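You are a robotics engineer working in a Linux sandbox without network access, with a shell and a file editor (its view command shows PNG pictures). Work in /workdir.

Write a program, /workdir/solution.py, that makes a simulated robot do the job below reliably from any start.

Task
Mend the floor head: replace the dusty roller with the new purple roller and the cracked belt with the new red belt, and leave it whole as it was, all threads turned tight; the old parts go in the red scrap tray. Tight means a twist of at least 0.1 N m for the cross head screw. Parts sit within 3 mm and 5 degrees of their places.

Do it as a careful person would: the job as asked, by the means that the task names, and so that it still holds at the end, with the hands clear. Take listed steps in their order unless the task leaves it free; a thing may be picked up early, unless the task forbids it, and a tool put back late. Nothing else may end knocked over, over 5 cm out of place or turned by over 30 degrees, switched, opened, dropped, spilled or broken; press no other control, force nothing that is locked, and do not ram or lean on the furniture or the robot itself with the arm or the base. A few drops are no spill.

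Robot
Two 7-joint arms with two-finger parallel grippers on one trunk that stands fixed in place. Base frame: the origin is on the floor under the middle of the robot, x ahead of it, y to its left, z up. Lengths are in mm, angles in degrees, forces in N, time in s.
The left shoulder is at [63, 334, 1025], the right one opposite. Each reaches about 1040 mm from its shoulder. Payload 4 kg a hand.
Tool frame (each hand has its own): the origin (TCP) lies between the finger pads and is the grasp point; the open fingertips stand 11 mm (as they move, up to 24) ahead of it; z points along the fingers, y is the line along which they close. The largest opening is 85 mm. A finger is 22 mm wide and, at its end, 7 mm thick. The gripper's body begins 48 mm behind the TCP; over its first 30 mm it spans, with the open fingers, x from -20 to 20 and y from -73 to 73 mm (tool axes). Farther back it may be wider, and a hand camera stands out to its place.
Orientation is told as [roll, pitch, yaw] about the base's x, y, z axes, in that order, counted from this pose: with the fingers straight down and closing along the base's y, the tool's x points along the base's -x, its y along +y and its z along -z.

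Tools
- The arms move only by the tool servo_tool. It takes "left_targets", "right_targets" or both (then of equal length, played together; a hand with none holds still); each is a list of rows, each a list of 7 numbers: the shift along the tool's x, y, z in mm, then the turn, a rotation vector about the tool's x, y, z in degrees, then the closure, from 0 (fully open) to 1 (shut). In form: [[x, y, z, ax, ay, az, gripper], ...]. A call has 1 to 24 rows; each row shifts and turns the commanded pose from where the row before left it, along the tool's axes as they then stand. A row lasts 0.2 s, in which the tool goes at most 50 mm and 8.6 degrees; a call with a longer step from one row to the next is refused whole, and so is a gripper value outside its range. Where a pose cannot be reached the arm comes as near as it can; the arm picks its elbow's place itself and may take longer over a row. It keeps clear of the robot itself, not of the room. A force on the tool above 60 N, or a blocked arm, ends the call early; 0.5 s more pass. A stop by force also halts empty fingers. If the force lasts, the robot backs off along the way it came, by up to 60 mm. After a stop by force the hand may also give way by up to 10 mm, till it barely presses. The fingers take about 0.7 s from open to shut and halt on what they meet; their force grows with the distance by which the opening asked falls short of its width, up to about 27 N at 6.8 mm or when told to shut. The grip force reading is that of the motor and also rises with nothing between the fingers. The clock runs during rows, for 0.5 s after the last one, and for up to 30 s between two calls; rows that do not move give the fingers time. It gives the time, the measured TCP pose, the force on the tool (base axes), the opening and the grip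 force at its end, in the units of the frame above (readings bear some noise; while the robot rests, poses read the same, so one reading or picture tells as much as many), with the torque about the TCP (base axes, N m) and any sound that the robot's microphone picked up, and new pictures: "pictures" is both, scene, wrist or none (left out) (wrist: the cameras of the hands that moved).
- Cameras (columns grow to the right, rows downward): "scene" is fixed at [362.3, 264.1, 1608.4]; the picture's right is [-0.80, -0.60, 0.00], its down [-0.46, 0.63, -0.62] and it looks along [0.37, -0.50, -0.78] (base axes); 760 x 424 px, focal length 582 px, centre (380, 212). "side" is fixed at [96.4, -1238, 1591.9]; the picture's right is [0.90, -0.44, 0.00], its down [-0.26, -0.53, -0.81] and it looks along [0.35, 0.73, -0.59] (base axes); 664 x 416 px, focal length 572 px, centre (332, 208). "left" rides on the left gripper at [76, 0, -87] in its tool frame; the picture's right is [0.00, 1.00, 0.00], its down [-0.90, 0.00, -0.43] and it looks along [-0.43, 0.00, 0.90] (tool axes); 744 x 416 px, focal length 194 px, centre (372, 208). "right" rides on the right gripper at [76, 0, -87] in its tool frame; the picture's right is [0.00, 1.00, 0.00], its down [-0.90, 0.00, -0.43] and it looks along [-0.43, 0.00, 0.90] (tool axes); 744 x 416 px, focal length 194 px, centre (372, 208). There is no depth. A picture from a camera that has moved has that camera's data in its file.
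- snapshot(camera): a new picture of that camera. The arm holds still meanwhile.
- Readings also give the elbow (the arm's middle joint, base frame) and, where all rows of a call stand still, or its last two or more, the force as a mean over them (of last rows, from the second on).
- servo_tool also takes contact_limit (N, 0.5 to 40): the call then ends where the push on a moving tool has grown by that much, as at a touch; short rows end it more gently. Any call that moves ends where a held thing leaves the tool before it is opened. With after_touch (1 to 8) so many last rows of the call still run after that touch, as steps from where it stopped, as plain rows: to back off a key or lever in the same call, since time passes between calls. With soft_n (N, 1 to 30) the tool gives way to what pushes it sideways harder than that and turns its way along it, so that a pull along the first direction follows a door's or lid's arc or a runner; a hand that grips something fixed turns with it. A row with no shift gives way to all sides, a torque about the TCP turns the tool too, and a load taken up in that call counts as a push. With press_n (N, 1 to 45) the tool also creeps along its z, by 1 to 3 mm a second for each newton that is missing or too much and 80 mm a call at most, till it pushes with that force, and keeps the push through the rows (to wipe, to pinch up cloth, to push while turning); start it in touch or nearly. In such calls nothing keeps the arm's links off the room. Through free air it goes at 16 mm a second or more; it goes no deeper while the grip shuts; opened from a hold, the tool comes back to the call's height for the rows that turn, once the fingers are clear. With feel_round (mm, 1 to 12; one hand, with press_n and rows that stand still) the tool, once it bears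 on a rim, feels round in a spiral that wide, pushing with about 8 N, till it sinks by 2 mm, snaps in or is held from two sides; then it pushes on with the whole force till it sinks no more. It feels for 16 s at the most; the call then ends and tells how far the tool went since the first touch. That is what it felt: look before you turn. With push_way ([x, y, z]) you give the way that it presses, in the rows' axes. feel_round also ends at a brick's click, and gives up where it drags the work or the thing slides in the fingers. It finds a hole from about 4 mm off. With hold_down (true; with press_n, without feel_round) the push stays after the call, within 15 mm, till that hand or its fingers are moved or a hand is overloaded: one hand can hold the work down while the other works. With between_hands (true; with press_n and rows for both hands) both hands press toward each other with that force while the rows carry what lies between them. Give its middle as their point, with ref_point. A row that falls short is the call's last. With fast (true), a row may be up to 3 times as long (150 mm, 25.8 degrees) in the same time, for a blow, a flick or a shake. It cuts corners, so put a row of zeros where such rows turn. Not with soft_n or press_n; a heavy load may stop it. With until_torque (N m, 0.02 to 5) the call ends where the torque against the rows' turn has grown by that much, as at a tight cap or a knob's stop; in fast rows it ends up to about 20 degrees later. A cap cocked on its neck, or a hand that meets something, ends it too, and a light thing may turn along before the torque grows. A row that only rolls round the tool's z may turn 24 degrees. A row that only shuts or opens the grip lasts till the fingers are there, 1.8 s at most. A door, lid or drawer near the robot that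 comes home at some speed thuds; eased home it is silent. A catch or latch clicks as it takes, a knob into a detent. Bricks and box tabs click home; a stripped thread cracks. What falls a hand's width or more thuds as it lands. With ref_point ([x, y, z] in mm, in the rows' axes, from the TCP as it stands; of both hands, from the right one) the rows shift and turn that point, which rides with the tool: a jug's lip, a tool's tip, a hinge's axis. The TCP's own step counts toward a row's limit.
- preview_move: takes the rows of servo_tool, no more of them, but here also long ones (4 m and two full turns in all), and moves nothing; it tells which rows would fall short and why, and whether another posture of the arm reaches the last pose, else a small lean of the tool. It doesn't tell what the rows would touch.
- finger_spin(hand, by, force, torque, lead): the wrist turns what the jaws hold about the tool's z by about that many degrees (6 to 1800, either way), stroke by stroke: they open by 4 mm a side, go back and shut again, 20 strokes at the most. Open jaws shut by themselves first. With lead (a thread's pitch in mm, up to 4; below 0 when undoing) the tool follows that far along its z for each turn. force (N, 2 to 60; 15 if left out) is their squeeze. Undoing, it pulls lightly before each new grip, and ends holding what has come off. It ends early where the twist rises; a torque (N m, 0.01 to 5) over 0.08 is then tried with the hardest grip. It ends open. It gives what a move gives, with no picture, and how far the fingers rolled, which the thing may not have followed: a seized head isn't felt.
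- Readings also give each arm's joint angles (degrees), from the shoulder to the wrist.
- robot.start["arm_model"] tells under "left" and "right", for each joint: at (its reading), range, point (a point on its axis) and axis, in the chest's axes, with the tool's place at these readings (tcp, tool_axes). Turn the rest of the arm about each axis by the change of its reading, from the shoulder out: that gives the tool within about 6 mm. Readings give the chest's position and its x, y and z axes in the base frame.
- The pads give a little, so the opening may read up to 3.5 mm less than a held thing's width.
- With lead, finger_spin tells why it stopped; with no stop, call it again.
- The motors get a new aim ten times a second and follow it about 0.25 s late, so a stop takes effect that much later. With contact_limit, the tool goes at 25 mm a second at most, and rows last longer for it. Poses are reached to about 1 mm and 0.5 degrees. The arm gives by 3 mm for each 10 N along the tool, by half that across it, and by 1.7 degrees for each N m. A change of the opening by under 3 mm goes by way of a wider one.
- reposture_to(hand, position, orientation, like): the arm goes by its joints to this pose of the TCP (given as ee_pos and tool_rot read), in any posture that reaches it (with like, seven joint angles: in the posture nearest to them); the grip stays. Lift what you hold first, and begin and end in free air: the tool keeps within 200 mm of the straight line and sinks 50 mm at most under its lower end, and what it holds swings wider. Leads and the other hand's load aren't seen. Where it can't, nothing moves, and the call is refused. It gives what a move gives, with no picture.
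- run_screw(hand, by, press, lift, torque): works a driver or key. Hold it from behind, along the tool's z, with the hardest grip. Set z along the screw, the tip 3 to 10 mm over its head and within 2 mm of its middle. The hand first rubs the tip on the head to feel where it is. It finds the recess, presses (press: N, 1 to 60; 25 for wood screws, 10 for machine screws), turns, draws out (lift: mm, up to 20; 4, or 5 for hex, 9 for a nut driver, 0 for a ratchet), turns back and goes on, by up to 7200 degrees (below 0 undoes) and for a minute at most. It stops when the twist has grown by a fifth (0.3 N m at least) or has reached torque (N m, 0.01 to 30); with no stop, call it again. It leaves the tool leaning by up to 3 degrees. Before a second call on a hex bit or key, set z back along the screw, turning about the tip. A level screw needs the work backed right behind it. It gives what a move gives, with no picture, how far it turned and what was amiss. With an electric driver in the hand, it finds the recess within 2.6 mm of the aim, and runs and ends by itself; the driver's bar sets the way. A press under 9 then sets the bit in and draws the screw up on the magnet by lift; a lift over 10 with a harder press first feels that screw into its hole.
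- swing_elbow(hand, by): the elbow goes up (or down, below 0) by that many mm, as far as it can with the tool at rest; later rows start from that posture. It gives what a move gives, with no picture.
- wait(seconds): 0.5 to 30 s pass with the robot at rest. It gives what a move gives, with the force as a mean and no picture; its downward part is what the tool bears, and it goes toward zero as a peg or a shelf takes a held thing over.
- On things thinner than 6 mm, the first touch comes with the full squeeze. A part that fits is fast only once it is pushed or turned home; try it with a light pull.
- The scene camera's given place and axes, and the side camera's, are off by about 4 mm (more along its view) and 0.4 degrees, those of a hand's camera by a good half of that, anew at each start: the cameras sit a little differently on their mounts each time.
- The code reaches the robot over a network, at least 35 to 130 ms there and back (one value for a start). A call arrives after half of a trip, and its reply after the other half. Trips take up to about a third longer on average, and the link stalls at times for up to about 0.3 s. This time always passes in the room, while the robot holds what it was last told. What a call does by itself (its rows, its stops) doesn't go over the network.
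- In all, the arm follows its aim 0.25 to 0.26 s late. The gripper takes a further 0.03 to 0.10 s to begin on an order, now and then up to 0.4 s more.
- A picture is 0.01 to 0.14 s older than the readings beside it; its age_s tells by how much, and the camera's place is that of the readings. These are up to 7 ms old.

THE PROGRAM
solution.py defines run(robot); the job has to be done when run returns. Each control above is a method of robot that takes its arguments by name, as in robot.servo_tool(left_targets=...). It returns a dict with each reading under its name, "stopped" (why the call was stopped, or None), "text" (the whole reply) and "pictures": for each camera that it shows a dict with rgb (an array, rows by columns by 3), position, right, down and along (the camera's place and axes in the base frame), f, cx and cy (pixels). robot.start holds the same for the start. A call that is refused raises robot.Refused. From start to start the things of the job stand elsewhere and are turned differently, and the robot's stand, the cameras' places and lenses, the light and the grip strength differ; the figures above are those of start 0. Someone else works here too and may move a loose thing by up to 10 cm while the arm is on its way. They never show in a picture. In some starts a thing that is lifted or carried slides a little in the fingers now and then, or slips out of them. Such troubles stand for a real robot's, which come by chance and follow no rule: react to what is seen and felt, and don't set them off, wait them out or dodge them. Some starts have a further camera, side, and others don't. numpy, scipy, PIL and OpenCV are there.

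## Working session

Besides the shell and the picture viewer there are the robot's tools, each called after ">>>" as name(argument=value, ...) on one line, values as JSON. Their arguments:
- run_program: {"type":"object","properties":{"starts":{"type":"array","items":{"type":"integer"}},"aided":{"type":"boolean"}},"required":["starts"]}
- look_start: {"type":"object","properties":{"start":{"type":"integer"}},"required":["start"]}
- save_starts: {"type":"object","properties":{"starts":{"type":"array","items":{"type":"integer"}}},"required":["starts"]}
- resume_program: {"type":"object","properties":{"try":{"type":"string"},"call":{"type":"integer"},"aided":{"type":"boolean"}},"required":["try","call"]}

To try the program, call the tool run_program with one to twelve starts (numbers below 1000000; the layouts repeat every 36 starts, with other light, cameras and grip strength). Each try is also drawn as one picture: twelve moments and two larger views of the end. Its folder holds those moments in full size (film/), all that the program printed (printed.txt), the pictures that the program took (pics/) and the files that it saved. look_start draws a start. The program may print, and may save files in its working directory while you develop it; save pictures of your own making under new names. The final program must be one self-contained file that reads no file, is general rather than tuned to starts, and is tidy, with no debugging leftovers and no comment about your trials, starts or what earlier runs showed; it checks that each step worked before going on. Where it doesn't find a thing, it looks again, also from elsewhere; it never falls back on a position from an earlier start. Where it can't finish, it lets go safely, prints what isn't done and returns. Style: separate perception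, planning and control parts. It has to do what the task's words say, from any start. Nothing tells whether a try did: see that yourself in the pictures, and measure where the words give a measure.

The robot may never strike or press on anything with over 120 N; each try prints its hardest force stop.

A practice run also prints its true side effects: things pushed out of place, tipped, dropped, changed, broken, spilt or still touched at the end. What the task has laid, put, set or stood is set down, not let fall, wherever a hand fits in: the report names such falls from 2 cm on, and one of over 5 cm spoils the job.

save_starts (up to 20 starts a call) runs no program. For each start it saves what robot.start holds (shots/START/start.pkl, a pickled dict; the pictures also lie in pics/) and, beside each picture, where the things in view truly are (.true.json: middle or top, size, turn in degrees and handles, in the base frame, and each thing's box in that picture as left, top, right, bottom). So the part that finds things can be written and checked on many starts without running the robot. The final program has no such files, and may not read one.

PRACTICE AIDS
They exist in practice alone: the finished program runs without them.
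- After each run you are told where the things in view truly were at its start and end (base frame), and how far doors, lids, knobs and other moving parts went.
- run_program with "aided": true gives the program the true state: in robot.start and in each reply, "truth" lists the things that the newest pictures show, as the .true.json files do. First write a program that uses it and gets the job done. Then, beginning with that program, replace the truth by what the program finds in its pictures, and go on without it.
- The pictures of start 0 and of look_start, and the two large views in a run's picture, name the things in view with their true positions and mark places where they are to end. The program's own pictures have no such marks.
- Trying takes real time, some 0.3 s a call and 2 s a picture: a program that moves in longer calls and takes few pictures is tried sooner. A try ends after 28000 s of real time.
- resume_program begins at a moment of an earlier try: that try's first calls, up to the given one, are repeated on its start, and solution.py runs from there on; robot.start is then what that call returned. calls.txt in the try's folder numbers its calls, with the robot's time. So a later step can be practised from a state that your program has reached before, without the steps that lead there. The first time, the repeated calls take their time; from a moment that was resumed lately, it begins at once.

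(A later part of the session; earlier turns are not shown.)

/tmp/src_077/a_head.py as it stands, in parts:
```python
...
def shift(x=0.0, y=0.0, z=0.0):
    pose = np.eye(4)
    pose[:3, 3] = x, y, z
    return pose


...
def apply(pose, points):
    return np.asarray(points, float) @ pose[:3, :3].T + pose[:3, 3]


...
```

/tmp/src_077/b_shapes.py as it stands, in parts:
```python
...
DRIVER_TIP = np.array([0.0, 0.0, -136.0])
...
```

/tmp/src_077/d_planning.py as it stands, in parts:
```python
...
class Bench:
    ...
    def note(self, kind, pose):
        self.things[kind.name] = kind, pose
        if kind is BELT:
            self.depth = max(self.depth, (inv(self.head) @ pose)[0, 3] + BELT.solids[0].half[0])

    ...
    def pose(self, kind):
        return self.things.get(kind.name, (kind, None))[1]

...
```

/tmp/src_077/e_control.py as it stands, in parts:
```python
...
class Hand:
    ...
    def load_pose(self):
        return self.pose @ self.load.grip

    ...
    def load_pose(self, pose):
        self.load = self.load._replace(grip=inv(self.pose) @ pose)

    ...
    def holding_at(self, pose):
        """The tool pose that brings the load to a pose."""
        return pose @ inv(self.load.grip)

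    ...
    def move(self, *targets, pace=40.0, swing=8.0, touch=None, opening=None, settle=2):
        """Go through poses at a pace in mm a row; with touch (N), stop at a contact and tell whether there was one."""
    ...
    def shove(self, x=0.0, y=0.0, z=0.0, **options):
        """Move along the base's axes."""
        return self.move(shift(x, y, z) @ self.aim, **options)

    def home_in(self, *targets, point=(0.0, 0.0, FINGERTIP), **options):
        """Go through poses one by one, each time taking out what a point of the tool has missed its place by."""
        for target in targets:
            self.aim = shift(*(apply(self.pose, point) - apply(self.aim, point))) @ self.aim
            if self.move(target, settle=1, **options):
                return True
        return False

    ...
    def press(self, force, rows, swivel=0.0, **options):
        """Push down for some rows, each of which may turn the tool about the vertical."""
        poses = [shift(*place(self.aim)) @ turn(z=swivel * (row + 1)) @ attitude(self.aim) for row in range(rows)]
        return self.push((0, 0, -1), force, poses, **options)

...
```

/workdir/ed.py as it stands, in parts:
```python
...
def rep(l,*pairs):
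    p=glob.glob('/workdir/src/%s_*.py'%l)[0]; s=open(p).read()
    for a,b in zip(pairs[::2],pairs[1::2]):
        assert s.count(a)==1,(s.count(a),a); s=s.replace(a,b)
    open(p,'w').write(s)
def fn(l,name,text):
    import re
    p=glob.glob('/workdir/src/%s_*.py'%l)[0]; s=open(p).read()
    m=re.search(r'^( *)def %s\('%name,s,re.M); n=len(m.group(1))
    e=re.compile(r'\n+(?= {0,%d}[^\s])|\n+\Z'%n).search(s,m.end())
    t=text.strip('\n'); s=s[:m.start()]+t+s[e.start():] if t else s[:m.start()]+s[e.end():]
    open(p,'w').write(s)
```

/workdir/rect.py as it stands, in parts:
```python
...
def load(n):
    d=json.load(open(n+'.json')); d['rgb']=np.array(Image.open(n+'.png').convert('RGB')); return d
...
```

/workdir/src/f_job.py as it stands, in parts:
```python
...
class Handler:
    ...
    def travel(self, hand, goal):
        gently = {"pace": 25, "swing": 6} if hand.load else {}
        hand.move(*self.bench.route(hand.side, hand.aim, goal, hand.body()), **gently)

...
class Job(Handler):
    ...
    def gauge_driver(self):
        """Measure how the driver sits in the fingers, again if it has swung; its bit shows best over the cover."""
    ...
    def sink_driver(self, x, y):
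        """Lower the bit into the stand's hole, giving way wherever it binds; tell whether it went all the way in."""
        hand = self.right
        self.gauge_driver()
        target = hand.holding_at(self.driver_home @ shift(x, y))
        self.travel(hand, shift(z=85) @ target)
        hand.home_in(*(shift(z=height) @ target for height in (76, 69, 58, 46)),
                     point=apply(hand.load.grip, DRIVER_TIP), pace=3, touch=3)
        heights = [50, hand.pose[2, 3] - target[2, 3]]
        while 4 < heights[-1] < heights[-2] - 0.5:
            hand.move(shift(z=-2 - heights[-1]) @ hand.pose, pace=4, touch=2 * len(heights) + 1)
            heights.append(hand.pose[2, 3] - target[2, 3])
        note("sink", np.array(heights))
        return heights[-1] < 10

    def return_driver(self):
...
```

```bash
cd /workdir && sed -n 108,124p runs/078_start104/log.txt | cut -c1-260; echo ...; sed -n 410,430p runs/078_start104/log.txt | cut -c1-260; echo ...; sed -n 490,606p runs/078_start104/log.txt | cut -c1-220; for r in runs/077_* runs/078_*; do echo $r $(grep "^sink" $r/log.txt | tr '\n' ' '); done
```

```text
92 r 7 pp 686.1,-187.8,929.7   -0.6,-57.6,0.7 F -1.3,-0.2,7.5 M -0.01,0.13,-0.01 w 42.1  J -16,52,-60,115,-49,-61,-118
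93 r 7 pp 686.7,-188.2,929.9   -0.6,-57.7,0.7 F -1.3,0.6,5.3 M -0.02,0.19,-0.01 w 42.1  J -16,52,-60,115,-49,-61,-118
heights [-1.6  1.2  1.4]
94 r 6  686.4,-189.1,947.2   -0.5,-57.4,0.6 F -0.1,-0.2,-3.1 M -0.04,0.04,-0.01 w 42.1  J -17,50,-60,114,-52,-59,-116
STEP 3 take off the sole plate call 94 t 188.8 real 326
95 r 6  615.8,-146.6,943   -0.6,-57.4,0.6 F -0.5,-0.4,-2.5 M 0.01,0.03,0 w 42.1  J -9,48,-62,122,-56,-70,-125
96 VIEW 23 right
TIP [ 622.1 -146.2  802.7] [0.  0.3 0.1] | T 
97 r 21  820,-460.8,951.4   -1,-57.9,0.8 F -0.2,-0.6,-3.5 M 0,-0.02,0 w 42.1  J -40,52,-45,89,-47,-15,-99
98 r 5 c 820.5,-458,943.6   -0.9,-57.9,0.8 F -0.7,0.5,-4.1 M -0.02,0.03,-0.03 w 42.1  J -40,53,-46,89,-46,-17,-100
99 r 4 c 821.7,-459.1,935.4   -0.9,-57.9,0.8 F 0.3,0,-3.5 M 0,0.03,0 w 42.1  J -40,54,-47,89,-44,-18,-100
100 r 5 c 821.3,-458.9,925.4   -0.9,-57.9,0.8 F -0.4,0.3,-3.9 M -0.03,0,0.02 w 42.1  J -41,56,-48,90,-42,-19,-101
101 r 6 c 820.6,-459,910.9   -0.9,-57.9,0.7 F -0.9,-0.4,-2.7 M -0.02,0.07,0.02 w 42.1  J -41,58,-49,90,-40,-21,-101
102 r 15 c 819.6,-459,865.6   -1,-58.1,0.9 F 1.7,0.8,-0.2 M -0.02,-0.08,-0.01 w 42.1  J -43,65,-52,91,-32,-26,-103
sink [50.  44.3 -1. ]
103 r 1  819.2,-459.2,864   -1,-58.1,0.9 F 0.3,-0.2,0 M 0,-0.01,0.01 w 72.3  J -43,66,-52,91,-31,-26,-103
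104 r 8  759.5,-457,900.9   -1.1,-58.1,0.9 F 0,0,0.6 M 0.02,-0.02,0 w 72.3  J -49,59,-56,103,-31,-30,-106
...
seated sole plate [ 0.5 -0.4 -0. ] [-0. -0. -0.] (1.0, 463) 
STEP 11 tighten the screws call 372 t 697.0 real 824
373 r 6  784.3,-368.7,978.3   -5.4,-11.3,20.6 F 0.4,-0.3,0.2 M -0.01,0.01,0 w 85.3  J 5,55,31,33,-26,82,-148
374 VIEW 71 right
375 r 5  787.3,-462.6,977.6   -6.9,-10.8,20.5 F -0.2,-0.7,0.8 M -0.02,0.02,-0.01 w 85.3  J -4,59,30,26,-27,85,-143
376 VIEW 72 right
SPOT screwdriver [ 825.4 -459.1  726.7] [-0. -0.  0.] | T 
378 r 1  787.6,-462.2,977.2   -6.9,-10.7,20.5 F 0.7,0.3,0.2 M -0.02,-0.01,-0.03 w 70.5  J -4,59,30,25,-27,85,-143
379 r 10  757.7,-460.8,907.6   0.3,-54.8,-0.3 F -0.3,-0.3,0.4 M -0.03,0.02,-0.01 w 70.5  J -49,57,-57,101,-44,-26,-95
380 VIEW 73 right
381 r 8 c 784.4,-457.7,892.5   0.3,-54.8,-0.3 F -0.5,-0.5,0.6 M 0.01,-0.01,0 w 70.5  J -46,60,-55,96,-45,-25,-94
382 r 5 c 798.3,-459.8,882.1   0.3,-54.8,-0.2 F -0.7,-0.7,0.3 M 0,-0.02,-0.04 w 70.5  J -45,62,-54,93,-45,-24,-93
383 r 7 c 820,-459.3,866.9   0.3,-54.8,-0.3 F 0.2,-0.1,0.1 M -0.01,-0.05,0.02 w 70.5  J -42,64,-52,89,-45,-23,-92
384 r 2  820,-459.3,867.2   0.3,-54.8,-0.2 F -0.1,-0.3,0.1 M -0.01,0,-0.03 w 41.9  J -42,64,-52,89,-45,-23,-92
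385 r 24 c 821.1,-459.8,955   0.3,-54.8,-0.2 F -0.3,0.4,-2.7 M 0.03,0.03,0 w 41.9  J -37,49,-41,86,-70,-11,-80
386 r 1 c 821,-459.9,954.5   0.3,-54.8,-0.3 F -1,-0.7,-3.5 M 0,0.01,0.01 w 41.9  J -37,50,-41,86,-70,-11,-80
387 r 21  616.7,-146.2,943.4   0.3,-54.8,-0.2 F 0.3,0.9,-2.2 M 0.03,0.02,0.01 w 41.9  J -10,47,-63,120,-60,-67,-122
388 VIEW 74 right
TIP [ 627.4 -145.4  798.5] [ 0.2 -1.8  0. ] | T 
389 r 24  617.9,-155.5,1004   1.8,-51.5,75.6 F -0.1,-0.3,-3.3 M -0.07,0.01,0.01 w 41.9  J -41,79,-104,85,-127,-60,33
390 r 3  618.3,-156.6,1005.8   0.6,-53.2,79.5 F 0.5,0.6,-3.1 M -0.06,-0.01,0.03 w 41.9  J -41,81,-105,83,-128,-62,38
...
434 r 6  686.2,-188.5,958.3   -0.2,-54.1,-3.8 F -0.4,-0.9,-3 M -0.02,0.01,-0.01 w 41.9  J -10,41,-50,110,-64,-51,-117
STEP 12 put the screwdriver back call 434 t 824.4 real 956
435 r 6  618.2,-145.9,949   0.1,-53.8,0.2 F -0.8,0,-3.8 M -0.01,0,-0.04 w 41.9  J -6,39,-53,119,-62,-56,-125
436 VIEW 79 right
TIP [ 624.4 -145.   799.7] [ 0.4 -0.   0.3] | T 
437 r 21  819.9,-457.9,960.5   -0.2,-53.8,0.3 F 0.4,-0.3,-2 M 0.02,0.01,-0.01 w 41.9  J -27,44,-23,86,-57,-1,-103
438 r 5 c 823.7,-459.2,950.2   -0.2,-53.8,0.3 F 0.5,-0.2,-3.2 M 0.02,0.04,0 w 41.9  J -28,46,-25,85,-56,-2,-102
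439 r 3 c 822.7,-459.1,944.4   -0.2,-53.8,0.3 F -0.4,0.1,-3.7 M 0.01,0.03,-0.01 w 41.9  J -30,47,-27,86,-55,-4,-102
440 r 5 c 822,-458.4,934.2   -0.2,-53.8,0.3 F -0.5,0.4,-2.6 M -0.01,0.05,0.01 w 41.9  J -31,48,-30,86,-53,-6,-102
441 r 6 c 822.7,-459.1,928.7   -0.3,-53.8,0.3 F -0.7,0.6,-1.3 M -0.03,0.02,0 w 41.9 row 5: touch J -32,49,-32,86,-52,-7,-102
sink [50. 53.]
442 r 7  822.7,-459.8,962.8   -0.3,-53.9,0.3 F -0.1,-0.5,-3.2 M -0.02,0,0.02 w 41.9  J -26,44,-21,85,-58,0,-103
443 r 20  616.8,-147.2,951.7   -0.2,-53.8,0.3 F 0.6,1,-4.1 M 0.01,0.04,0.02 w 41.9  J -6,39,-53,119,-63,-56,-124
444 VIEW 80 right
TIP [ 622.9 -146.8  802.7] [0.2 0.  0.2] | T 
445 r 21  823.6,-462.4,961.9   -0.2,-53.8,0.3 F -0.8,-0.2,-3.6 M 0.01,-0.01,0.01 w 41.9  J -26,44,-21,85,-59,0,-102
446 r 5 c 821.5,-457.8,949.7   -0.2,-53.8,0.3 F -0.3,-0.2,-4.1 M 0.02,-0.02,0.03 w 41.9  J -29,46,-26,86,-57,-3,-101
447 r 3 c 821.8,-459.5,945.5   -0.2,-53.8,0.3 F -0.2,-0.1,-3.5 M 0.01,0,0 w 41.9  J -30,46,-27,86,-56,-4,-100
448 r 6 c 823.7,-459.3,933.2   -0.3,-53.8,0.3 F 0.3,0,-3.3 M 0.02,-0.03,0.02 w 41.9  J -31,49,-31,86,-55,-6,-100
449 r 5 c 822.2,-459.2,928.7   -0.3,-53.9,0.4 F 0.3,-0.4,-2.2 M -0.04,-0.01,-0.01 w 41.9 row 4: touch J -32,49,-32,86,-53,-8,-100
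sink [50.  53.3]
450 r 6  822.8,-458.1,960.2   -0.2,-53.8,0.3 F 0.2,0.1,-3.4 M -0.01,0.02,-0.01 w 41.9  J -27,44,-22,85,-60,0,-101
451 r 20  614,-146.1,950.8   -0.2,-53.8,0.3 F -0.1,0.5,-2.6 M 0,-0.04,-0.02 w 41.9  J -6,39,-55,120,-63,-58,-124
452 VIEW 81 right
TIP [ 619.6 -145.4  801.5] [0.2 0.2 0.2] | T 
453 r 21  819.8,-458.1,958.2   -0.2,-53.9,0.3 F 0.8,0.9,-4 M 0.04,0.11,-0.02 w 41.9  J -28,44,-24,86,-60,-2,-100
454 r 4 c 824.1,-458.2,951.5   -0.2,-53.8,0.3 F 0.4,0.2,-3.3 M -0.01,-0.02,0.01 w 41.9  J -28,45,-25,85,-59,-2,-99
455 r 4 c 823.2,-457.4,946.1   -0.3,-53.8,0.3 F 0.1,-0.3,-3.5 M 0,-0.01,0 w 41.9  J -29,46,-27,86,-58,-4,-99
456 r 6 c 822.6,-458.6,933.2   -0.2,-53.8,0.3 F -1,-0.7,-2.7 M 0,0.07,0 w 41.9  J -32,49,-31,86,-55,-7,-99
457 r 5 c 822.7,-458.9,928.9   -0.5,-53.8,0.5 F -0.7,-0.5,-2.2 M -0.08,0.02,-0.02 w 41.9 row 4: touch J -32,49,-32,86,-54,-8,-99
sink [50.  53.2]
458 r 6  822.5,-458,961.6   -0.2,-53.8,0.3 F 0.9,0.1,-2.3 M 0.02,0.05,0.02 w 41.9  J -26,44,-21,85,-61,0,-99
459 r 20  615.1,-146,947.9   -0.2,-53.8,0.3 F 0.3,-0.6,-3.6 M -0.04,0,0 w 41.9  J -7,40,-55,120,-63,-59,-124
460 VIEW 82 right
TIP [ 621.1 -145.6  798.8] [0.1 0.  0.2] | T 
461 r 21  823,-455.9,960.5   -0.2,-53.8,0.3 F 0.7,-0.3,-3.2 M -0.03,0.01,-0.01 w 41.9  J -26,44,-22,85,-63,-1,-97
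462 r 5 c 825,-460,950.9   -0.3,-53.8,0.3 F 0.1,-1,-3.2 M -0.01,0.04,-0.02 w 41.9  J -28,46,-25,85,-62,-2,-96
463 r 4 c 822.9,-460.1,944.9   -0.2,-53.8,0.3 F 1.1,0.5,-3.5 M -0.03,0.08,-0.04 w 41.9  J -30,47,-28,86,-60,-4,-96
464 r 5 c 823.3,-459.2,933.1   -0.2,-53.8,0.3 F -0.3,0,-3.9 M 0.02,0.05,0.01 w 41.9  J -32,49,-32,86,-58,-7,-96
465 r 5 c 823.6,-459,933.2   -0.3,-53.8,0.4 F -0.4,0.1,-3.4 M -0.01,0.06,0.01 w 41.9 row 2: touch J -32,49,-32,86,-58,-7,-96
sink [50.  57.7]
466 r 6  824.2,-459.6,961.2   -0.2,-53.8,0.3 F 0.5,-0.3,-3.3 M -0.01,0.05,-0.01 w 41.9  J -26,44,-21,85,-64,0,-97
467 r 20  617,-146.2,950.2   -0.2,-53.8,0.3 F 0.1,0.3,-3.2 M -0.04,0,-0.03 w 41.9  J -7,41,-56,119,-63,-59,-123
468 VIEW 83 right
TIP [ 623.4 -146.   800.9] [ 0.2 -0.1  0.2] | T 
469 r 21  823.1,-455.7,961   -0.4,-53.7,0.4 F -0.6,0,-3.3 M 0,0.02,0 w 41.9  J -26,44,-21,85,-67,0,-94
470 r 5 c 818.7,-460,951.8   -0.4,-53.7,0.4 F 0.1,0.1,-3.1 M 0,0,-0.02 w 41.9  J -30,46,-27,86,-64,-4,-93
471 r 4 c 821.8,-459.9,944.8   -0.4,-53.7,0.4 F -0.1,0.5,-3 M 0,0.02,0.02 w 41.9  J -31,47,-29,86,-63,-5,-93
472 r 5 c 820.5,-457.8,934   -0.4,-53.7,0.4 F -0.4,0.3,-3.9 M -0.04,0.03,0.03 w 41.9  J -33,49,-34,87,-60,-8,-94
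473 r 6 c 821.1,-458.4,928.9   -0.8,-53.8,0.7 F 0.2,-0.1,-1.8 M -0.03,-0.01,-0.01 w 41.9 row 4: touch J -34,50,-35,87,-58,-10,-94
sink [50.  53.3]
474 r 6  822.8,-458.9,960.9   0,-53.5,0.1 F 1.3,0,-3.8 M 0.02,0.04,0.02 w 41.9  J -25,43,-19,85,-68,1,-94
475 r 20  616.6,-145.5,949   -0.1,-53.5,0.2 F -1.2,-0.5,-2.5 M 0.01,0.04,0 w 41.9  J -8,41,-57,119,-63,-59,-122
476 VIEW 84 right
TIP [ 622.1 -145.1  799.6] [0.2 0.2 0.1] | T 
477 r 21  820.7,-461.8,963.6   -0.1,-53.5,0.1 F -0.8,-0.5,-4.1 M 0,0.05,0.04 w 41.9  J -24,43,-17,85,-72,2,-90
478 r 6 c 824.3,-460.3,949.5   0,-53.5,0.1 F 0.6,1.1,-4 M 0.02,0,-0.01 w 41.9  J -28,46,-25,85,-70,-2,-88
479 r 3 c 822.5,-460.3,944.7   0,-53.5,0.1 F 0.4,0.4,-2.9 M 0.03,0.03,-0.02 w 41.9  J -30,47,-29,85,-68,-4,-88
480 r 5 c 822.4,-462,933.4   0,-53.5,0.1 F 0.2,0.1,-3.3 M 0.02,0.02,0.03 w 41.9  J -33,49,-33,86,-64,-7,-89
481 r 5 c 823.2,-461.6,929.5   -0.1,-53.5,0.2 F -0.2,0.5,-2.1 M -0.03,-0.01,-0.04 w 41.9 row 4: touch J -34,50,-35,86,-63,-8,-89
sink [50.  53.8]
482 r 6  823.2,-460.8,960.5   0,-53.5,0.1 F 0,-0.1,-3.7 M -0.01,-0.03,0.03 w 41.9  J -24,43,-17,85,-73,2,-89
483 r 20  617.8,-146.3,949.1   0,-53.5,0.2 F 0,-1,-3.2 M -0.03,0.04,0.01 w 41.9  J -9,42,-58,119,-63,-60,-122
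484 VIEW 85 right
TIP [ 623.3 -145.5  799.7] [0.2 0.2 0.2] | T 
485 r 21  826.4,-460,961.5   -0.1,-53.5,0.2 F -0.7,0.7,-2.8 M 0,0.01,-0.03 w 41.9  J -23,43,-15,84,-74,3,-90
486 r 5 c 825.9,-459.3,950.8   -0.1,-53.5,0.1 F 0.1,-0.8,-3.3 M 0.01,-0.01,0.01 w 41.9  J -27,45,-23,85,-72,-1,-87
487 r 4 c 827.1,-460.2,944.5   -0.1,-53.5,0.1 F 0.5,0.5,-3.3 M 0.01,0.04,-0.01 w 41.9  J -29,47,-27,84,-71,-3,-87
488 r 5 c 827.2,-459.4,944.3   -0.3,-53.5,0.3 F 0.1,-0.2,-2.1 M -0.05,-0.02,0 w 41.9 row 3: touch J -29,47,-27,84,-70,-4,-86
sink [50.  68.6]
489 r 5  827.5,-458.7,960.3   -0.1,-53.5,0.2 F 0,0,-3.7 M 0.02,0.03,0 w 41.9  J -23,43,-15,84,-74,3,-89
490 r 20  615.6,-145.5,951.5   -0.1,-53.5,0.2 F 0.4,0.3,-3 M -0.02,0.01,0.01 w 41.9  J -8,41,-58,119,-64,-60,-122
491 VIEW 86 right
TIP [ 627.1 -145.   796.8] [ 0.1 -2.4  0.1] | T 
492 r 21  819,-459.1,965.4   0.1,-51.1,0.1 F 1,0.2,-2.8 M -0.01,0,-0.02 w 41.9  J -38,50,-46,83,-100,-17,-49
493 r 4 c 820.6,-459.5,957.2   0.1,-51.1,0.1 F 0.4,1.1,-2.6 M 0.02,-0.01,0.05 w 41.9  J -38,50,-44,83,-98,-16,-51
494 r 4 c 819,-459,950.5   0.1,-51.2,0.2 F 0.1,-0.3,-2.5 M 0,0.03,-0.01 w 41.9  J -37,50,-42,83,-96,-14,-54
495 r 5 c 819.8,-461.1,944.6   0.1,-51.1,0.2 F 0.1,0.7,-3.4 M 0.03,0.03,-0.01 w 41.9 row 5: touch J -36,50,-41,83,-95,-13,-55
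sink [50.  63.2]
496 r 5  818.2,-461.4,965.8   0.1,-51.2,0.1 F -1.2,-0.3,-3.2 M 0,0.01,0.02 w 41.9  J -39,50,-46,83,-100,-17,-48
497 r 20  616.4,-148.8,957.6   0.1,-51.2,0.2 F 0.6,-0.5,-4.2 M 0.02,0.04,0.03 w 41.9  J -10,39,-59,117,-68,-56,-117
498 VIEW 87 right
TIP [ 620.5 -148.1  802.6] [0.2 0.4 0.3] | T 
499 r 21  822.5,-458.9,967.4   0.3,-51.8,0 F -0.2,0.4,-3.4 M -0.01,0.05,-0.02 w 41.9  J -37,49,-44,82,-100,-15,-49
500 r 5 c 822.2,-456.7,956.5   0.3,-51.8,0 F -0.1,0.7,-2.9 M -0.01,0.01,0.01 w 41.9  J -36,49,-41,83,-97,-13,-54
501 r 4 c 822.4,-458.5,949.3   0.3,-51.8,0 F -0.1,-0.1,-3.2 M -0.02,0.01,0.04 w 41.9  J -35,49,-40,83,-95,-12,-56
502 r 5 c 823.4,-457.7,944.7   0,-51.6,0.2 F -0.3,-1.6,-3.8 M 0.06,-0.02,0.02 w 41.9 row 4: touch J -35,50,-38,83,-94,-11,-58
sink [50.  63.4]
503 r 5  823.4,-458.5,966.3   0.3,-51.8,0 F 1.3,0.6,-3.4 M -0.02,0,-0.03 w 41.9  J -37,49,-44,82,-100,-15,-50
504 r 20  616.9,-147.7,956.7   0.3,-51.8,0 F -0.2,-0.1,-3.6 M 0.02,0.02,0.03 w 41.9  J -9,39,-57,118,-67,-55,-119
505 VIEW 88 right
TIP [ 624.8 -146.3  799.7] [ 0.4 -1.1  0.2] | T 
506 r 21  822.6,-462.5,968.5   0.1,-50.8,0.2 F 0,0.2,-2.8 M 0,0,0.02 w 41.9  J -39,50,-47,81,-104,-18,-44
507 r 5 c 822.3,-463.1,959   0.1,-50.8,0.2 F -0.1,-0.6,-4.1 M -0.02,0.02,0.02 w 41.9  J -38,51,-45,82,-102,-16,-46
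508 r 4 c 824,-462.6,952.1   0.2,-50.8,0.2 F 0.3,0.6,-3.3 M 0.01,0,-0.02 w 41.9  J -37,51,-44,82,-101,-15,-48
509 r 5 c 823.8,-462.4,942.3   0.1,-50.8,0.3 F 0.3,-0.2,-2.8 M 0.03,0.02,-0.03 w 41.9  J -36,51,-41,82,-98,-13,-51
510 r 6 c 822.8,-462.1,937.1   0.3,-50.8,0.1 F 0.6,0.6,-2.8 M 0.06,0.05,-0.04 w 41.9 row 5: touch J -36,51,-40,83,-97,-12,-53
sink [50.  53.6]
511 r 6  822.5,-463.8,968   0.1,-50.8,0.2 F -0.1,0.6,-3.3 M -0.02,0.05,0 w 41.9  J -39,50,-47,81,-104,-18,-43
SETBACK the screwdriver does not go into its stand
512 r 0 s 822.8,-463.9,968   0.1,-50.8,0.2 F 0.8,-0.1,-4 M 0,0.01,-0.01 w 41.9  J -39,51,-47,81,-104,-18,-43
513 l 3  428.1,402.2,1055.9   0.3,-0.4,89.7 F -0.4,0.5,0.2 M 0.03,0,0.02 w 0.0  J -23,10,-14,93,3,76,98
514 r 20  617.1,-147,958.4   0.1,-50.6,0.2 F 0,-0.2,-2.7 M -0.04,-0.01,0.02 w 41.9  J -8,38,-56,116,-70,-53,-117
515 VIEW 89 right
TIP [ 621.2 -146.1  801.4] [0.3 0.3 0.3] | T 
516 r 21  823.4,-460.8,967.4   0,-51.1,0.3 F -0.1,0.5,-4.2 M 0.02,0.05,-0.01 w 41.9  J -37,49,-44,81,-105,-16,-44
517 r 4 c 822.7,-459.8,959.5   0,-51.1,0.3 F -0.2,0.3,-2.6 M -0.01,0.01,-0.02 w 41.9  J -36,49,-41,82,-103,-14,-47
518 r 4 c 822.4,-459.7,952.7   0,-51.1,0.3 F 0.3,-0.6,-3.5 M 0,0.02,0.02 w 41.9  J -35,49,-40,82,-102,-13,-49
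519 r 5 c 822.2,-459.3,942.4   -0.1,-51.1,0.4 F 0.5,-0.1,-2.7 M 0.01,0.02,0.03 w 41.9  J -34,49,-36,83,-99,-10,-54
520 r 6 c 822.7,-460,929.2   0,-51.1,0.3 F 0.4,0,-3.6 M 0,0.03,0.01 w 41.9  J -31,49,-31,84,-95,-6,-60
521 r 15 c 822.2,-460.5,883   0.1,-51.4,0.1 F 0.4,-1.4,0.3 M -0.06,0.1,0.01 w 41.9  J -36,57,-41,85,-62,-14,-85
sink [50.  45.9 -0.3]
522 r 1  822.1,-460.6,883.1   0.2,-51.4,0.1 F -0.3,-0.7,-0.6 M 0.02,0.01,0.01 w 72.3  J -36,57,-41,85,-62,-14,-85
523 r 8  768.4,-460.1,924.5   0.2,-51.4,0.1 F -0.1,-0.9,-0.3 M 0,0,0 w 72.3  J -42,49,-45,95,-60,-15,-88
524 r 11  500.5,-481.5,1050.4   0,-0.3,20.1 F 0.7,0.9,0.5 M -0.02,-0.01,0.04 w 72.3  J 4,23,37,79,-14,81,-127
STEP 13 take the hands clear call 524 t 1024.5 real 1223
525 r 3  500.6,-481.4,1050.1   0,-0.2,20.2 F 1.1,-0.2,0.1 M -0.02,-0.01,-0.03 w 72.3  J 4,23,37,79,-14,81,-127
runs/077_start100 sink [50. 46.3 4.7 1.4] sink [50. 44.7 0.2]
runs/077_start101 sink [50. 45.2 0.3] sink [50. 46.4 14.6 1.5]
runs/077_start168 sink [50. 46.5 0. ] sink [50. 45.6 35.9 -0.1]
runs/077_start76 sink [50. 45.8 -0.1] sink [50. 45.2 1. ]
runs/077_start78 sink [50. 46.6 -0.2] sink [50. 46.2 -0.3]
runs/077_start81 sink [50. 47.4 0. ] sink [50. 44.9 -0. ]
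runs/077_start85 sink [50. 58.6] sink [50. 58.7] sink [50. 57.] sink [50. 62.6] sink [50. 45.6 -0.3] sink [50. 54.] sink [50. 54.1] sink [50. 54.2] sink [50. 57.8] sink [50. 45.8 0. ]
runs/077_start86 sink [50. 46.3 0.3] sink [50. 46.8 7. 1.4]
runs/077_start93 sink [50. 46.2 0.4] sink [50. 46. -0.1]
runs/077_start94 sink [50. 46.2 3. ] sink [50. 46.4 -0.4]
runs/077_start98 sink [50. 45.5 36.2 0.1] sink [50. 47.2 -0.1]
runs/077_start99 sink [50. 45.8 36. 0.3] sink [50. 46.2 37.5 0.4]
runs/078_start102 sink [50. 46. 0.9] sink [50. 46.1 15.7 1.1]
runs/078_start103 sink [50. 45. 22. 1.] sink [50. 45.6 0.3]
runs/078_start104 sink [50. 44.3 -1. ] sink [50. 53.] sink [50. 53.3] sink [50. 53.2] sink [50. 57.7] sink [50. 53.3] sink [50. 53.8] sink [50. 68.6] sink [50. 63.2] sink [50. 63.4] sink [50. 53.6] sink [50. 45.9 -0.3]
runs/078_start105 sink [50. 44.9 0.2] sink [50. 58.9] sink [50. 58.7] sink [50. 45.9 36.9 0.4]
runs/078_start106 sink [50. 53.4] sink [50. 45.6 -0.2] sink [50. 53.9] sink [50. 45.4 6. 2.3]
runs/078_start107 sink [50. 45.3 -0.4] sink [50. 45.8 -0.5]
runs/078_start115 sink [50. 45.8 -0.1] sink [50. 46.8 -0.1]
runs/078_start116 sink [50. 45.9 25.6 0.9] sink [50. 45.9 0.7]
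runs/078_start118 sink [50. 46. 10.7 -0.4] sink [50. 46.2 14.3 0. ]
runs/078_start123 sink [50. 45.1 -0.6] sink [50. 45.5 -0.3]
runs/078_start160 sink [50. 53.6] sink [50. 53.1] sink [50. 53.2] sink [50. 45.5 0.6] sink [50. 45.5 -0.5]
runs/078_start163 sink [50. 46.3 -0.2] sink [50. 46.3 -0.6]
```

```bash
cd /workdir && cat ed.py mk.py | head -70; grep -n "STEP 3\|STEP 12" runs/077_start85/log.txt runs/078_start160/log.txt runs/078_start106/log.txt runs/078_start105/log.txt; grep -n -i "DRIVER" src/b_shapes.py
```

```text
import glob
def rep(l,*pairs):
    p=glob.glob('/workdir/src/%s_*.py'%l)[0]; s=open(p).read()
    for a,b in zip(pairs[::2],pairs[1::2]):
        assert s.count(a)==1,(s.count(a),a); s=s.replace(a,b)
    open(p,'w').write(s)
def fn(l,name,text):
    import re
    p=glob.glob('/workdir/src/%s_*.py'%l)[0]; s=open(p).read()
    m=re.search(r'^( *)def %s\('%name,s,re.M); n=len(m.group(1))
    e=re.compile(r'\n+(?= {0,%d}[^\s])|\n+\Z'%n).search(s,m.end())
    t=text.strip('\n'); s=s[:m.start()]+t+s[e.start():] if t else s[:m.start()]+s[e.end():]
    open(p,'w').write(s)
import sys,base64,pickle,glob,re,zlib,os
from dv import src
# mk.py last[:hook] tries [run:first:last[:hook]]...
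a=(sys.argv[1]+':').split(':'); tries=int(sys.argv[2]); S=[]
for x in sys.argv[3:]:
    r,first,last,hook=(x+':').split(':')[:4]; d=glob.glob(f'runs/{r}')[0] if glob.glob(f'runs/{r}') else glob.glob(f'runs/{r}*')[0]; b=open(f'{d}/state{first}.pkl','rb').read(); n=pickle.loads(b)['n']
    t=float([l for l in open(d+'/calls.txt') if l.split()[0]==str(n)][0].split()[1])
    S.append((t,int(first),int(last),hook,base64.b64encode(zlib.compress(b)).decode())); print('resume',d[5:],'call',n,'t',t)
open('solution.py','w').write(src(*'abcdefx')+(open('h.py').read() if os.path.exists('h.py') else '')+f'\n_STATES={S!r}\n_END={a[0]};_HOOK={a[1]!r};_TRIES={tries}\n')
compile(open('solution.py').read(),'s','exec')
runs/077_start85/log.txt:130:STEP 3 take off the sole plate call 114 t 239.3 real 335
runs/077_start85/log.txt:533:STEP 12 put the screwdriver back call 467 t 897.3 real 1047
runs/078_start160/log.txt:130:STEP 3 take off the sole plate call 114 t 240.7 real 408
runs/078_start160/log.txt:556:STEP 12 put the screwdriver back call 494 t 1001.1 real 1241
runs/078_start106/log.txt:130:STEP 3 take off the sole plate call 110 t 211.8 real 382
runs/078_start106/log.txt:529:STEP 12 put the screwdriver back call 468 t 891.0 real 1113
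runs/078_start105/log.txt:113:STEP 3 take off the sole plate call 95 t 192.0 real 350
runs/078_start105/log.txt:504:STEP 12 put the screwdriver back call 448 t 889.4 real 1114
83:DRIVER_TIP = np.array([0.0, 0.0, -136.0])
85:DRIVER_BAR = np.array([0.0, 0.0, -34.0])
133:DRIVER = Kind(
134:    "screwdriver", "red",
139:DRIVER_STAND = box((-35, 35), (-50, 50), (-142, -72))
```

```bash
cd /workdir && sed -n 130,140p src/b_shapes.py; cat src/x_dev.py | tail -45; ls h.py; cat h.py | head -30
```

```text
    [],
    [box((-44, 44), (-4.5, 4.5), (-14, 14))],
    [shift(z=4.5) @ turn(x=90), shift(z=12.4) @ turn(y=6.3), shift(z=21)])
DRIVER = Kind(
    "screwdriver", "red",
    [Patch("red", [np.vstack([rounded(20, 20.3, 5.4, (-20, 81)), rounded(17, 17.3, 2, (-23, 84))])])],
    [],
    [box((-21, 21), (-21, 21), (-48, 84)), box((-3, 3), (-3, 3), (-136, -48))],
    [shift(z=142)])
DRIVER_STAND = box((-35, 35), (-50, 50), (-142, -72))
# The old parts have no telling colour; they show as what has changed since an earlier picture.
    r=_spot(self,kind,views); note('SPOT',kind.name,_ps(kind,self.bench.pose(kind)) if r else None,'| T',_tru(kind)); return r
Handler.spot=_spot2
_fit=in_fingers
def in_fingers(*a,**k):
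    r=_fit(*a,**k); _D['fit']=r; return r
_gauge=Handler.gauge
def _gauge2(self,h,*a):
    g=h.load.grip; K=h.load.kind
    try: return _gauge(self,h,*a)
    finally:
        d=inv(g)@h.load.grip; note('GAUGE',K.name,_ps(K,h.load_pose),'d',place(d),rotvec(d),'%.2f %d'%_D['fit'][1:],'| T',_tru(K))
Handler.gauge=_gauge2
_gd=Job.gauge_driver
def _gd2(self):
    _gd(self); P=self.right.load_pose; note('TIP',apply(inv(self.bench.head)@P,DRIVER_TIP)+[685,-268,780],rotvec(P),'| T',_tru(DRIVER).split(';')[-1])
Job.gauge_driver=_gd2
_KINDS={k.name:k for k in list(globals().values()) if isinstance(k,Kind)}
def _state(job):
    S={k:v for k,v in vars(job).items() if k not in('link','left','right','bench','earlier_views')}
    H={h.side:dict(vars(h),link=None,load=h.load and (h.load.kind.name,*h.load[1:])) for h in (job.left,job.right)}
    B=job.bench and dict(vars(job.bench),things={n:p for n,(k,p) in job.bench.things.items()},fixtures=[tuple(b) for b in job.bench.fixtures])
    return dict(S=S,H=H,B=B,n=_D['n'])
def _restore(job,st):
    vars(job).update(st['S']); _D['n']=st['n']
    for h in (job.left,job.right):
        d=st['H'][h.side]; vars(h).update(d,link=job.link,load=d['load'] and Load(_KINDS[d['load'][0]],*d['load'][1:]))
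    B=st['B']; job.bench=Bench(B['head']); vars(job.bench).update(B,things={n:(_KINDS[n],p) for n,p in B['things'].items()},fixtures=[Box(*b) for b in B['fixtures']])
_D['out']=[]
def _sb(self,m): Exception.__init__(self,m); note('SETBACK',m); _D['out'].append('%d:%s'%(_D.get('step',-1),m[4:34]))
Setback.__init__=_sb
def run(robot):
    job=Job(robot); t0=_tm.time(); out=_D['out']
    _FIRST,_LAST,hook=0,_END,_HOOK
    if robot.start['t']>0:
        _,_FIRST,_LAST,hook,st=min(_STATES,key=lambda s:abs(s[0]-robot.start['t'])); _restore(job,_pk.loads(_zl.decompress(_b64.b64decode(st))))
    S=job.steps()
    if hook: S=globals()[hook](job,S) or []
    i=_FIRST
    for i,(name,step) in list(enumerate(S))[_FIRST:_LAST]:
        _pk.dump(_state(job),open('state%d.pkl'%i,'wb')); note('STEP',i,name,'call',_D['n'],'t',job.link.reply['t'],'real %.0f'%(_tm.time()-t0))
        _D['step']=i
        try: bad=job.attempt(step,_TRIES)
        except Exception: note('CRASH',_tb.format_exc()); print(out,_tb.format_exc()[-100:]); return
        if bad: print('FAILED',out[-2:]); return
    _pk.dump(_state(job),open('state%d.pkl'%(i+1),'wb')); note('END real %.0f'%(_tm.time()-t0)); print('ok',len(out))
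h.py

def fresh(job,S):
    for h in (job.left,job.right): h.aim=h.pose; h.closure=1-min(h.width,85)/85
    if job.driver_home is not None: job.bench.fixtures=moved(HEAD.solids,job.bench.head)+moved([DRIVER_STAND],job.driver_home)
    return S
def fcover(job,S):
    fresh(job,S); job.bench.fallen.add(COVER.name); return S

def sinks(job,S):
    for o in ((0,0),(1,0),(0,-1),(-1,0),(0,1),(0,0),(-2,0),(-1,1),(-1,-1),(0,0),(-1,0),(0,0)):
        note('OFFSET',o,job.sink_driver(*o)); job.right.shove(z=job.driver_home[2,3]+85-job.right.load_pose[2,3],pace=8)
    job.return_driver()

def nudgeit(job,S):
    fresh(job,S); job.bench.note(BELT,job.bench.head@BELT_SEAT); job.nudge_belt_home()
```

```bash
cd /workdir && cat > /tmp/e.py <<'EOF'
from ed import *
rep('f','''                     point=apply(hand.load.grip, DRIVER_TIP), pace=3, touch=3)
        heights = [50,''','''                     point=apply(hand.load.grip, DRIVER_TIP), pace=3, touch=3)
        if 50 < hand.pose[2, 3] - target[2, 3] < 65:
            note("rim", hand.pose[2, 3] - target[2, 3])
            hand.press(4, 3, feel_round=2.5)
            note("felt", self.link.reply["text"][:400])
        heights = [50,''')
EOF
PYTHONPATH=. python /tmp/e.py && cat >> h.py <<'EOF'

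def sinks2(job,S):
    for o in ((0,0),(0,0),(1.5,0),(0,-1.5),(-1.5,0),(0,1.5),(0,0)):
        note('OFFSET',o,job.sink_driver(*o)); job.right.shove(z=job.driver_home[2,3]+85-job.right.load_pose[2,3],pace=8)
    job.return_driver()
EOF
python mk.py 14 7 077_start85:3:3:sinks2 078_start160:3:3:sinks2 078_start104:12:12:sinks2
```

```text
resume 077_start85 call 114 t 239.3
resume 078_start160 call 114 t 240.7
resume 078_start104 call 434 t 824.4/workdir/mk.py:6: DeprecationWarning: Pickle, copy, and deepcopy support will be removed from itertools in Python 3.14.
  r,first,last,hook=(x+':').split(':')[:4]; d=glob.glob(f'runs/{r}')[0] if glob.glob(f'runs/{r}') else glob.glob(f'runs/{r}*')[0]; b=open(f'{d}/state{first}.pkl','rb').read(); n=pickle.loads(b)['n']
```

>>> resume_program(try="077_start85", call=114)

```text
start 85: the program ran to its end; ended at 499 s after 73 calls; force stops 0; side effects: none; picture: runs/079_start85/film.png
truly, at the start (base frame, mm): purple roller middle [552.0, -298.0, 743.0], turned -90.0 degrees; red belt middle [753.0, -462.0, 733.0], turned 52.0 degrees; yellow belt cover middle [685.0, -196.0, 767.0], turned -90.0 degrees; grey sole plate middle [685.0, -313.0, 786.0], turned -90.0 degrees; dusty roller middle [647.0, -303.0, 760.0], turned -90.0 degrees; scrap top [658.0, -620.0, 724.0], turned -90.0 degrees; address label middle [713.0, 200.0, 795.0], turned -90.0 degrees; electric cross screwdriver middle [829.0, -510.0, 879.0], turned -90.0 degrees; red scrap tray middle [658.0, -620.0, 732.0], turned -90.0 degrees; leaflet middle [923.0, -142.0, 868.0], turned -93.0 degrees
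truly, at the end (base frame, mm): purple roller middle [552.0, -298.0, 743.0], turned -90.0 degrees; red belt middle [634.0, -108.0, 733.0], turned -90.0 degrees; yellow belt cover middle [685.0, -196.0, 767.0], turned -90.0 degrees; grey sole plate middle [685.0, -313.0, 786.0], turned -90.0 degrees; dusty roller middle [647.0, -303.0, 760.0], turned -90.0 degrees; scrap top [658.0, -620.0, 724.0], turned -90.0 degrees; blue mailer right front ear middle [476.0, 411.0, 721.0], turned to -0.0 degrees (shut 90.0, open 0.0); blue mailer right outer wall middle [560.0, 400.0, 721.0], turned to -0.0 degrees (shut 90.0, open 0.0); blue mailer right wall top middle [560.0, 365.0, 721.0], turned to 0.0 degrees (shut 90.0, open 0.0); blue mailer front wall middle [475.0, 530.0, 721.0], turned to 0.0 degrees (shut 90.0, open 0.0); blue mailer right inner wall middle [560.0, 331.0, 721.0], turned to 0.0 degrees (shut 90.0, open 0.0); electric cross screwdriver middle [828.0, -508.0, 879.0], turned -91.0 degrees; blue mailer middle [560.0, 530.0, 721.0], turned -90.0 degrees; red scrap tray middle [658.0, -620.0, 732.0], turned -90.0 degrees; blue mailer right back ear middle [644.0, 411.0, 721.0], turned to 0.0 degrees (shut 90.0, open 0.0); way bar (green end pushed in: it drives in; red: o middle [833.0, -509.0, 828.0], slid to -5.0 (shut -5.0, open 5.0)
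truly, parts that move: blue mailer right front ear turns from 90 (shut) to 0 (open) degrees: -0 at the start, -0 to -0 on the way, -0 at the end; blue mailer right outer wall turns from 90 (shut) to 0 (open) degrees: -0 at the start, -0 to -0 on the way, -0 at the end; blue mailer right wall top turns from 90 (shut) to 0 (open) degrees: 0 at the start, 0 to 0 on the way, 0 at the end; blue mailer front wall turns from 90 (shut) to 0 (open) degrees: 0 at the start, 0 to 0 on the way, 0 at the end; blue mailer right inner wall turns from 90 (shut) to 0 (open) degrees: 0 at the start, 0 to 0 on the way, 0 at the end; blue mailer right back ear turns from 90 (shut) to 0 (open) degrees: 0 at the start, 0 to 0 on the way, 0 at the end; blue mailer back wall turns from 90 (shut) to 0 (open) degrees: -0 at the start, -0 to -0 on the way, -0 at the end; blue mailer left front ear turns from 90 (shut) to 0 (open) degrees: -0 at the start, -0 to -0 on the way, -0 at the end
ok 0
```

>>> resume_program(try="078_start160", call=114)

```text
start 160: the program ran to its end; ended at 437 s after 72 calls; force stops 0; side effects: none; picture: runs/080_start160/film.png
truly, at the start (base frame, mm): purple roller middle [552.0, -248.0, 743.0], turned -90.0 degrees; red belt middle [827.0, -327.0, 724.0], turned 52.0 degrees; yellow belt cover middle [685.0, -146.0, 767.0], turned -90.0 degrees; grey sole plate middle [685.0, -263.0, 786.0], turned -90.0 degrees; dusty roller middle [647.0, -253.0, 760.0], turned -90.0 degrees; scrap top [658.0, -570.0, 724.0], turned -90.0 degrees; address label middle [713.0, 250.0, 795.0], turned -90.0 degrees; label feeder middle [761.0, 250.0, 757.0], turned -90.0 degrees; blue mailer right inner wall middle [560.0, 381.0, 721.0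], turned to 0.0 degrees (shut 90.0, open 0.0); yellow bristle strip middle [610.0, -725.0, 785.0], turned -90.0 degrees; red scrap tray middle [658.0, -570.0, 732.0], turned -90.0 degrees
truly, at the end (base frame, mm): purple roller middle [552.0, -248.0, 743.0], turned -90.0 degrees; red belt middle [642.0, -47.0, 724.0], turned 152.0 degrees; yellow belt cover middle [685.0, -146.0, 767.0], turned -90.0 degrees; grey sole plate middle [685.0, -263.0, 786.0], turned -90.0 degrees; dusty roller middle [647.0, -253.0, 760.0], turned -90.0 degrees; scrap top [658.0, -570.0, 724.0], turned -90.0 degrees; blue mailer right front ear middle [476.0, 461.0, 721.0], turned to -0.0 degrees (shut 90.0, open 0.0); blue mailer right wall top middle [560.0, 415.0, 721.0], turned to 0.0 degrees (shut 90.0, open 0.0); blue mailer right inner wall middle [560.0, 381.0, 721.0], turned to 0.0 degrees (shut 90.0, open 0.0); blue mailer right outer wall middle [560.0, 450.0, 721.0], turned to -0.0 degrees (shut 90.0, open 0.0); electric cross screwdriver middle [830.0, -459.0, 879.0], turned -90.0 degrees; red scrap tray middle [658.0, -570.0, 732.0], turned -90.0 degrees; yellow bristle strip middle [610.0, -725.0, 785.0], turned -90.0 degrees; blue mailer front wall middle [475.0, 580.0, 721.0], turned to 0.0 degrees (shut 90.0, open 0.0); green bristle strip middle [660.0, -725.0, 785.0], turned -90.0 degrees; blue mailer right back ear middle [644.0, 461.0, 721.0], turned to 0.0 degrees (shut 90.0, open 0.0)
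truly, parts that move: blue mailer right inner wall turns from 90 (shut) to 0 (open) degrees: 0 at the start, 0 to 0 on the way, 0 at the end; blue mailer right front ear turns from 90 (shut) to 0 (open) degrees: -0 at the start, -0 to -0 on the way, -0 at the end; blue mailer right wall top turns from 90 (shut) to 0 (open) degrees: 0 at the start, 0 to 0 on the way, 0 at the end; blue mailer right outer wall turns from 90 (shut) to 0 (open) degrees: -0 at the start, -0 to -0 on the way, -0 at the end; blue mailer front wall turns from 90 (shut) to 0 (open) degrees: 0 at the start, 0 to 0 on the way, 0 at the end; blue mailer right back ear turns from 90 (shut) to 0 (open) degrees: 0 at the start, 0 to 0 on the way, 0 at the end; blue mailer back wall turns from 90 (shut) to 0 (open) degrees: -0 at the start, -0 to -0 on the way, -0 at the end; way bar (green end pushed in: it drives in; red: o slides from -5 (shut) to 5 (open) mm: -5 at the start, -5 to -5 on the way, -5 at the end
ok 0
```

```bash
cd /workdir && for r in 079_start85 080_start160; do echo == $r; grep -B1 "^felt" runs/$r/log.txt | cut -c1-330| head -12; grep "^sink\|^OFF\|^rim\|^TIP" runs/$r/log.txt | cut -c1-100; done
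```

```text
== 079_start85
121 r 3 ppf 820.8,-507.9,869.1   -2.6,-57.2,1 F -1.2,-4.6,2.2 M -0.38,0.16,-0.03 w 41.9 the right tool went since the first touch: [-0.6, 1.9, -0.1] J -43,62,-45,88,-29,-18,-109
felt t: 273.8
--
129 r 3 ppf 822.6,-507.6,870.6   -2.2,-58,-3.3 F -3.7,-1.3,1.7 M -0.23,0.31,0.01 w 41.9 the right tool went since the first touch: [0.2, 1.5, -0.1] J -42,62,-46,89,-31,-24,-110
felt t: 315.4
--
137 r 3 ppf 822.4,-508.1,871.2   -2.5,-58.9,2.7 F -1.1,-2.7,1.4 M -0.13,0.08,-0.03 w 41.9 the right tool went since the first touch: [-0.7, 1.4, 0.0] J -45,64,-48,88,-25,-18,-108
felt t: 356.6
--
164 r 3 ppf 818.8,-510.4,872.2   1.2,-61.4,-4.4 F 0.9,1.9,1.4 M 0.15,-0.02,0.02 w 41.9 the right tool went since the first touch: [-2.6, -1.4, -0.2] J -48,68,-54,91,-24,-26,-108
felt t: 443.5
TIP [ 622.  -146.   803.1] [0.1 0.6 0. ] | T 
rim 58.68301795269201
sink [50.   2.8]
OFFSET (0, 0) True
TIP [ 621.2 -144.5  797.7] [0.6 0.8 0.1] | T 
rim 58.51475145138045
sink [50.   1.5]
OFFSET (0, 0) True
TIP [ 616.  -147.5  799.3] [-0.4  1.9  0.3] | T 
rim 59.033569396294524
sink [50.   0.3]
OFFSET (1.5, 0) True
TIP [ 622.  -143.2  802.1] [0.1 0.3 0.1] | T 
sink [50.  48.9 -0.1]
OFFSET (0, -1.5) True
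TIP [ 621.7 -146.3  806.8] [0.8 0.1 0.4] | T 
sink [50.  46.5 -0.4]
OFFSET (-1.5, 0) True
TIP [ 621.2 -145.8  807.6] [0.9 0.4 0.3] | T 
rim 53.53783156590555
sink [50.   0.5]
OFFSET (0, 1.5) True
TIP [ 622.6 -145.7  802.1] [-0.3  0.1 -0.2] | T 
sink [50.  46.5 25.6  1.3]
OFFSET (0, 0) True
TIP [ 625.2 -144.7  803.8] [-0.4  0.4  0.1] | T 
sink [50.  45.7 15.7  1. ]
== 080_start160
122 r 3 ppf 821,-460.8,866.7   1,-56.6,-0.9 F 1.4,-0.3,-1.3 M -0.05,-0.03,0 w 41.8 the right tool went since the first touch: [-0.1, -1.0, -53.9] / row 3: it sank and bears again, or is held from two sides; the commanded pose is now the measured one J -41,62,-47,90,-33,-21,-107
felt t: 261.8
--
131 r 3 ppf 821.2,-460.4,867.7   0.5,-56,0.1 F -0.6,0.1,-1 M 0,-0.05,0 w 41.8 the right tool went since the first touch: [-0.8, -1.1, -53.2] / row 3: it sank and bears again, or is held from two sides; the commanded pose is now the measured one J -40,62,-46,89,-34,-20,-106
felt t: 289.1
--
140 r 3 ppf 820.3,-459.7,868.7   0.7,-56.7,-0.2 F 0.4,1.5,0.7 M 0.04,-0.01,-0.01 w 41.8 the right tool went since the first touch: [-2.8, -0.3, -53.5] / row 3: it sank and bears again, or is held from two sides; the commanded pose is now the measured one J -41,62,-47,90,-33,-21,-106
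felt t: 318.9
TIP [ 620.8 -143.7  803. ] [0.  0.6 0.1] | T 
rim 53.65454657299108
sink [50.  -0.4]
OFFSET (0, 0) True
TIP [ 621.6 -142.4  800.8] [-0.1 -0.2 -0. ] | T 
rim 53.45493687601504
sink [50.   0.3]
OFFSET (0, 0) True
TIP [ 624.9 -148.2  800.1] [-0.4 -1.   0.2] | T 
rim 53.64419434713034
sink [50.  0.]
OFFSET (1.5, 0) True
TIP [ 623.9 -147.7  803. ] [-0.1  0.1  0.2] | T 
sink [50.  45.8  0. ]
OFFSET (0, -1.5) True
TIP [ 622.6 -146.7  801.7] [-0.6 -0.9  0.1] | T 
sink [50.  45.8 -0.4]
OFFSET (-1.5, 0) True
TIP [ 622.5 -144.6  803. ] [ 0.3 -0.4 -0.1] | T 
sink [50.  65.3]
OFFSET (0, 1.5) False
TIP [ 625.6 -145.   799.1] [ 0.4 -1.2  0.2] | T 
sink [50.  45.7 -0.2]
OFFSET (0, 0) True
TIP [ 623.  -143.3  800.4] [-0.  -0.4  0.1] | T 
sink [50.  44.8  0.3]
```

```bash
cd /workdir && cat > /tmp/e.py <<'EOF'
from ed import *
fn('f','sink_driver','''
    def sink_driver(self, x, y):
        """Lower the bit into the stand's hole, giving way wherever it binds; tell whether it went all the way in."""
        hand = self.right

        def height():
            return hand.pose[2, 3] - target[2, 3]

        self.gauge_driver()
        target = hand.holding_at(self.driver_home @ shift(x, y))
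        self.travel(hand, shift(z=85) @ target)
        hand.home_in(*(shift(z=z) @ target for z in (76, 69, 58, 46)),
                     point=apply(hand.load.grip, DRIVER_TIP), pace=3, touch=3)
        for way_past_rim in ({}, {"feel_round": 2}):
            if 50 < height() < 62:
                note("rim", height())
                hand.press(4, 6, **way_past_rim)
        heights = [50, height()]
        while 4 < heights[-1] < heights[-2] - 0.5:
            hand.move(shift(z=-2 - heights[-1]) @ hand.pose, pace=4, touch=2 * len(heights) + 1)
            heights.append(height())
        note("sink", np.array(heights))
        return heights[-1] < 10
''')
EOF
PYTHONPATH=. python /tmp/e.py && python mk.py 14 7 077_start85:3:3:sinks2 078_start160:3:3:sinks2 078_start104:12:12:sinks2 2>/dev/null
```

```text
resume 077_start85 call 114 t 239.3
resume 078_start160 call 114 t 240.7
resume 078_start104 call 434 t 824.4
```

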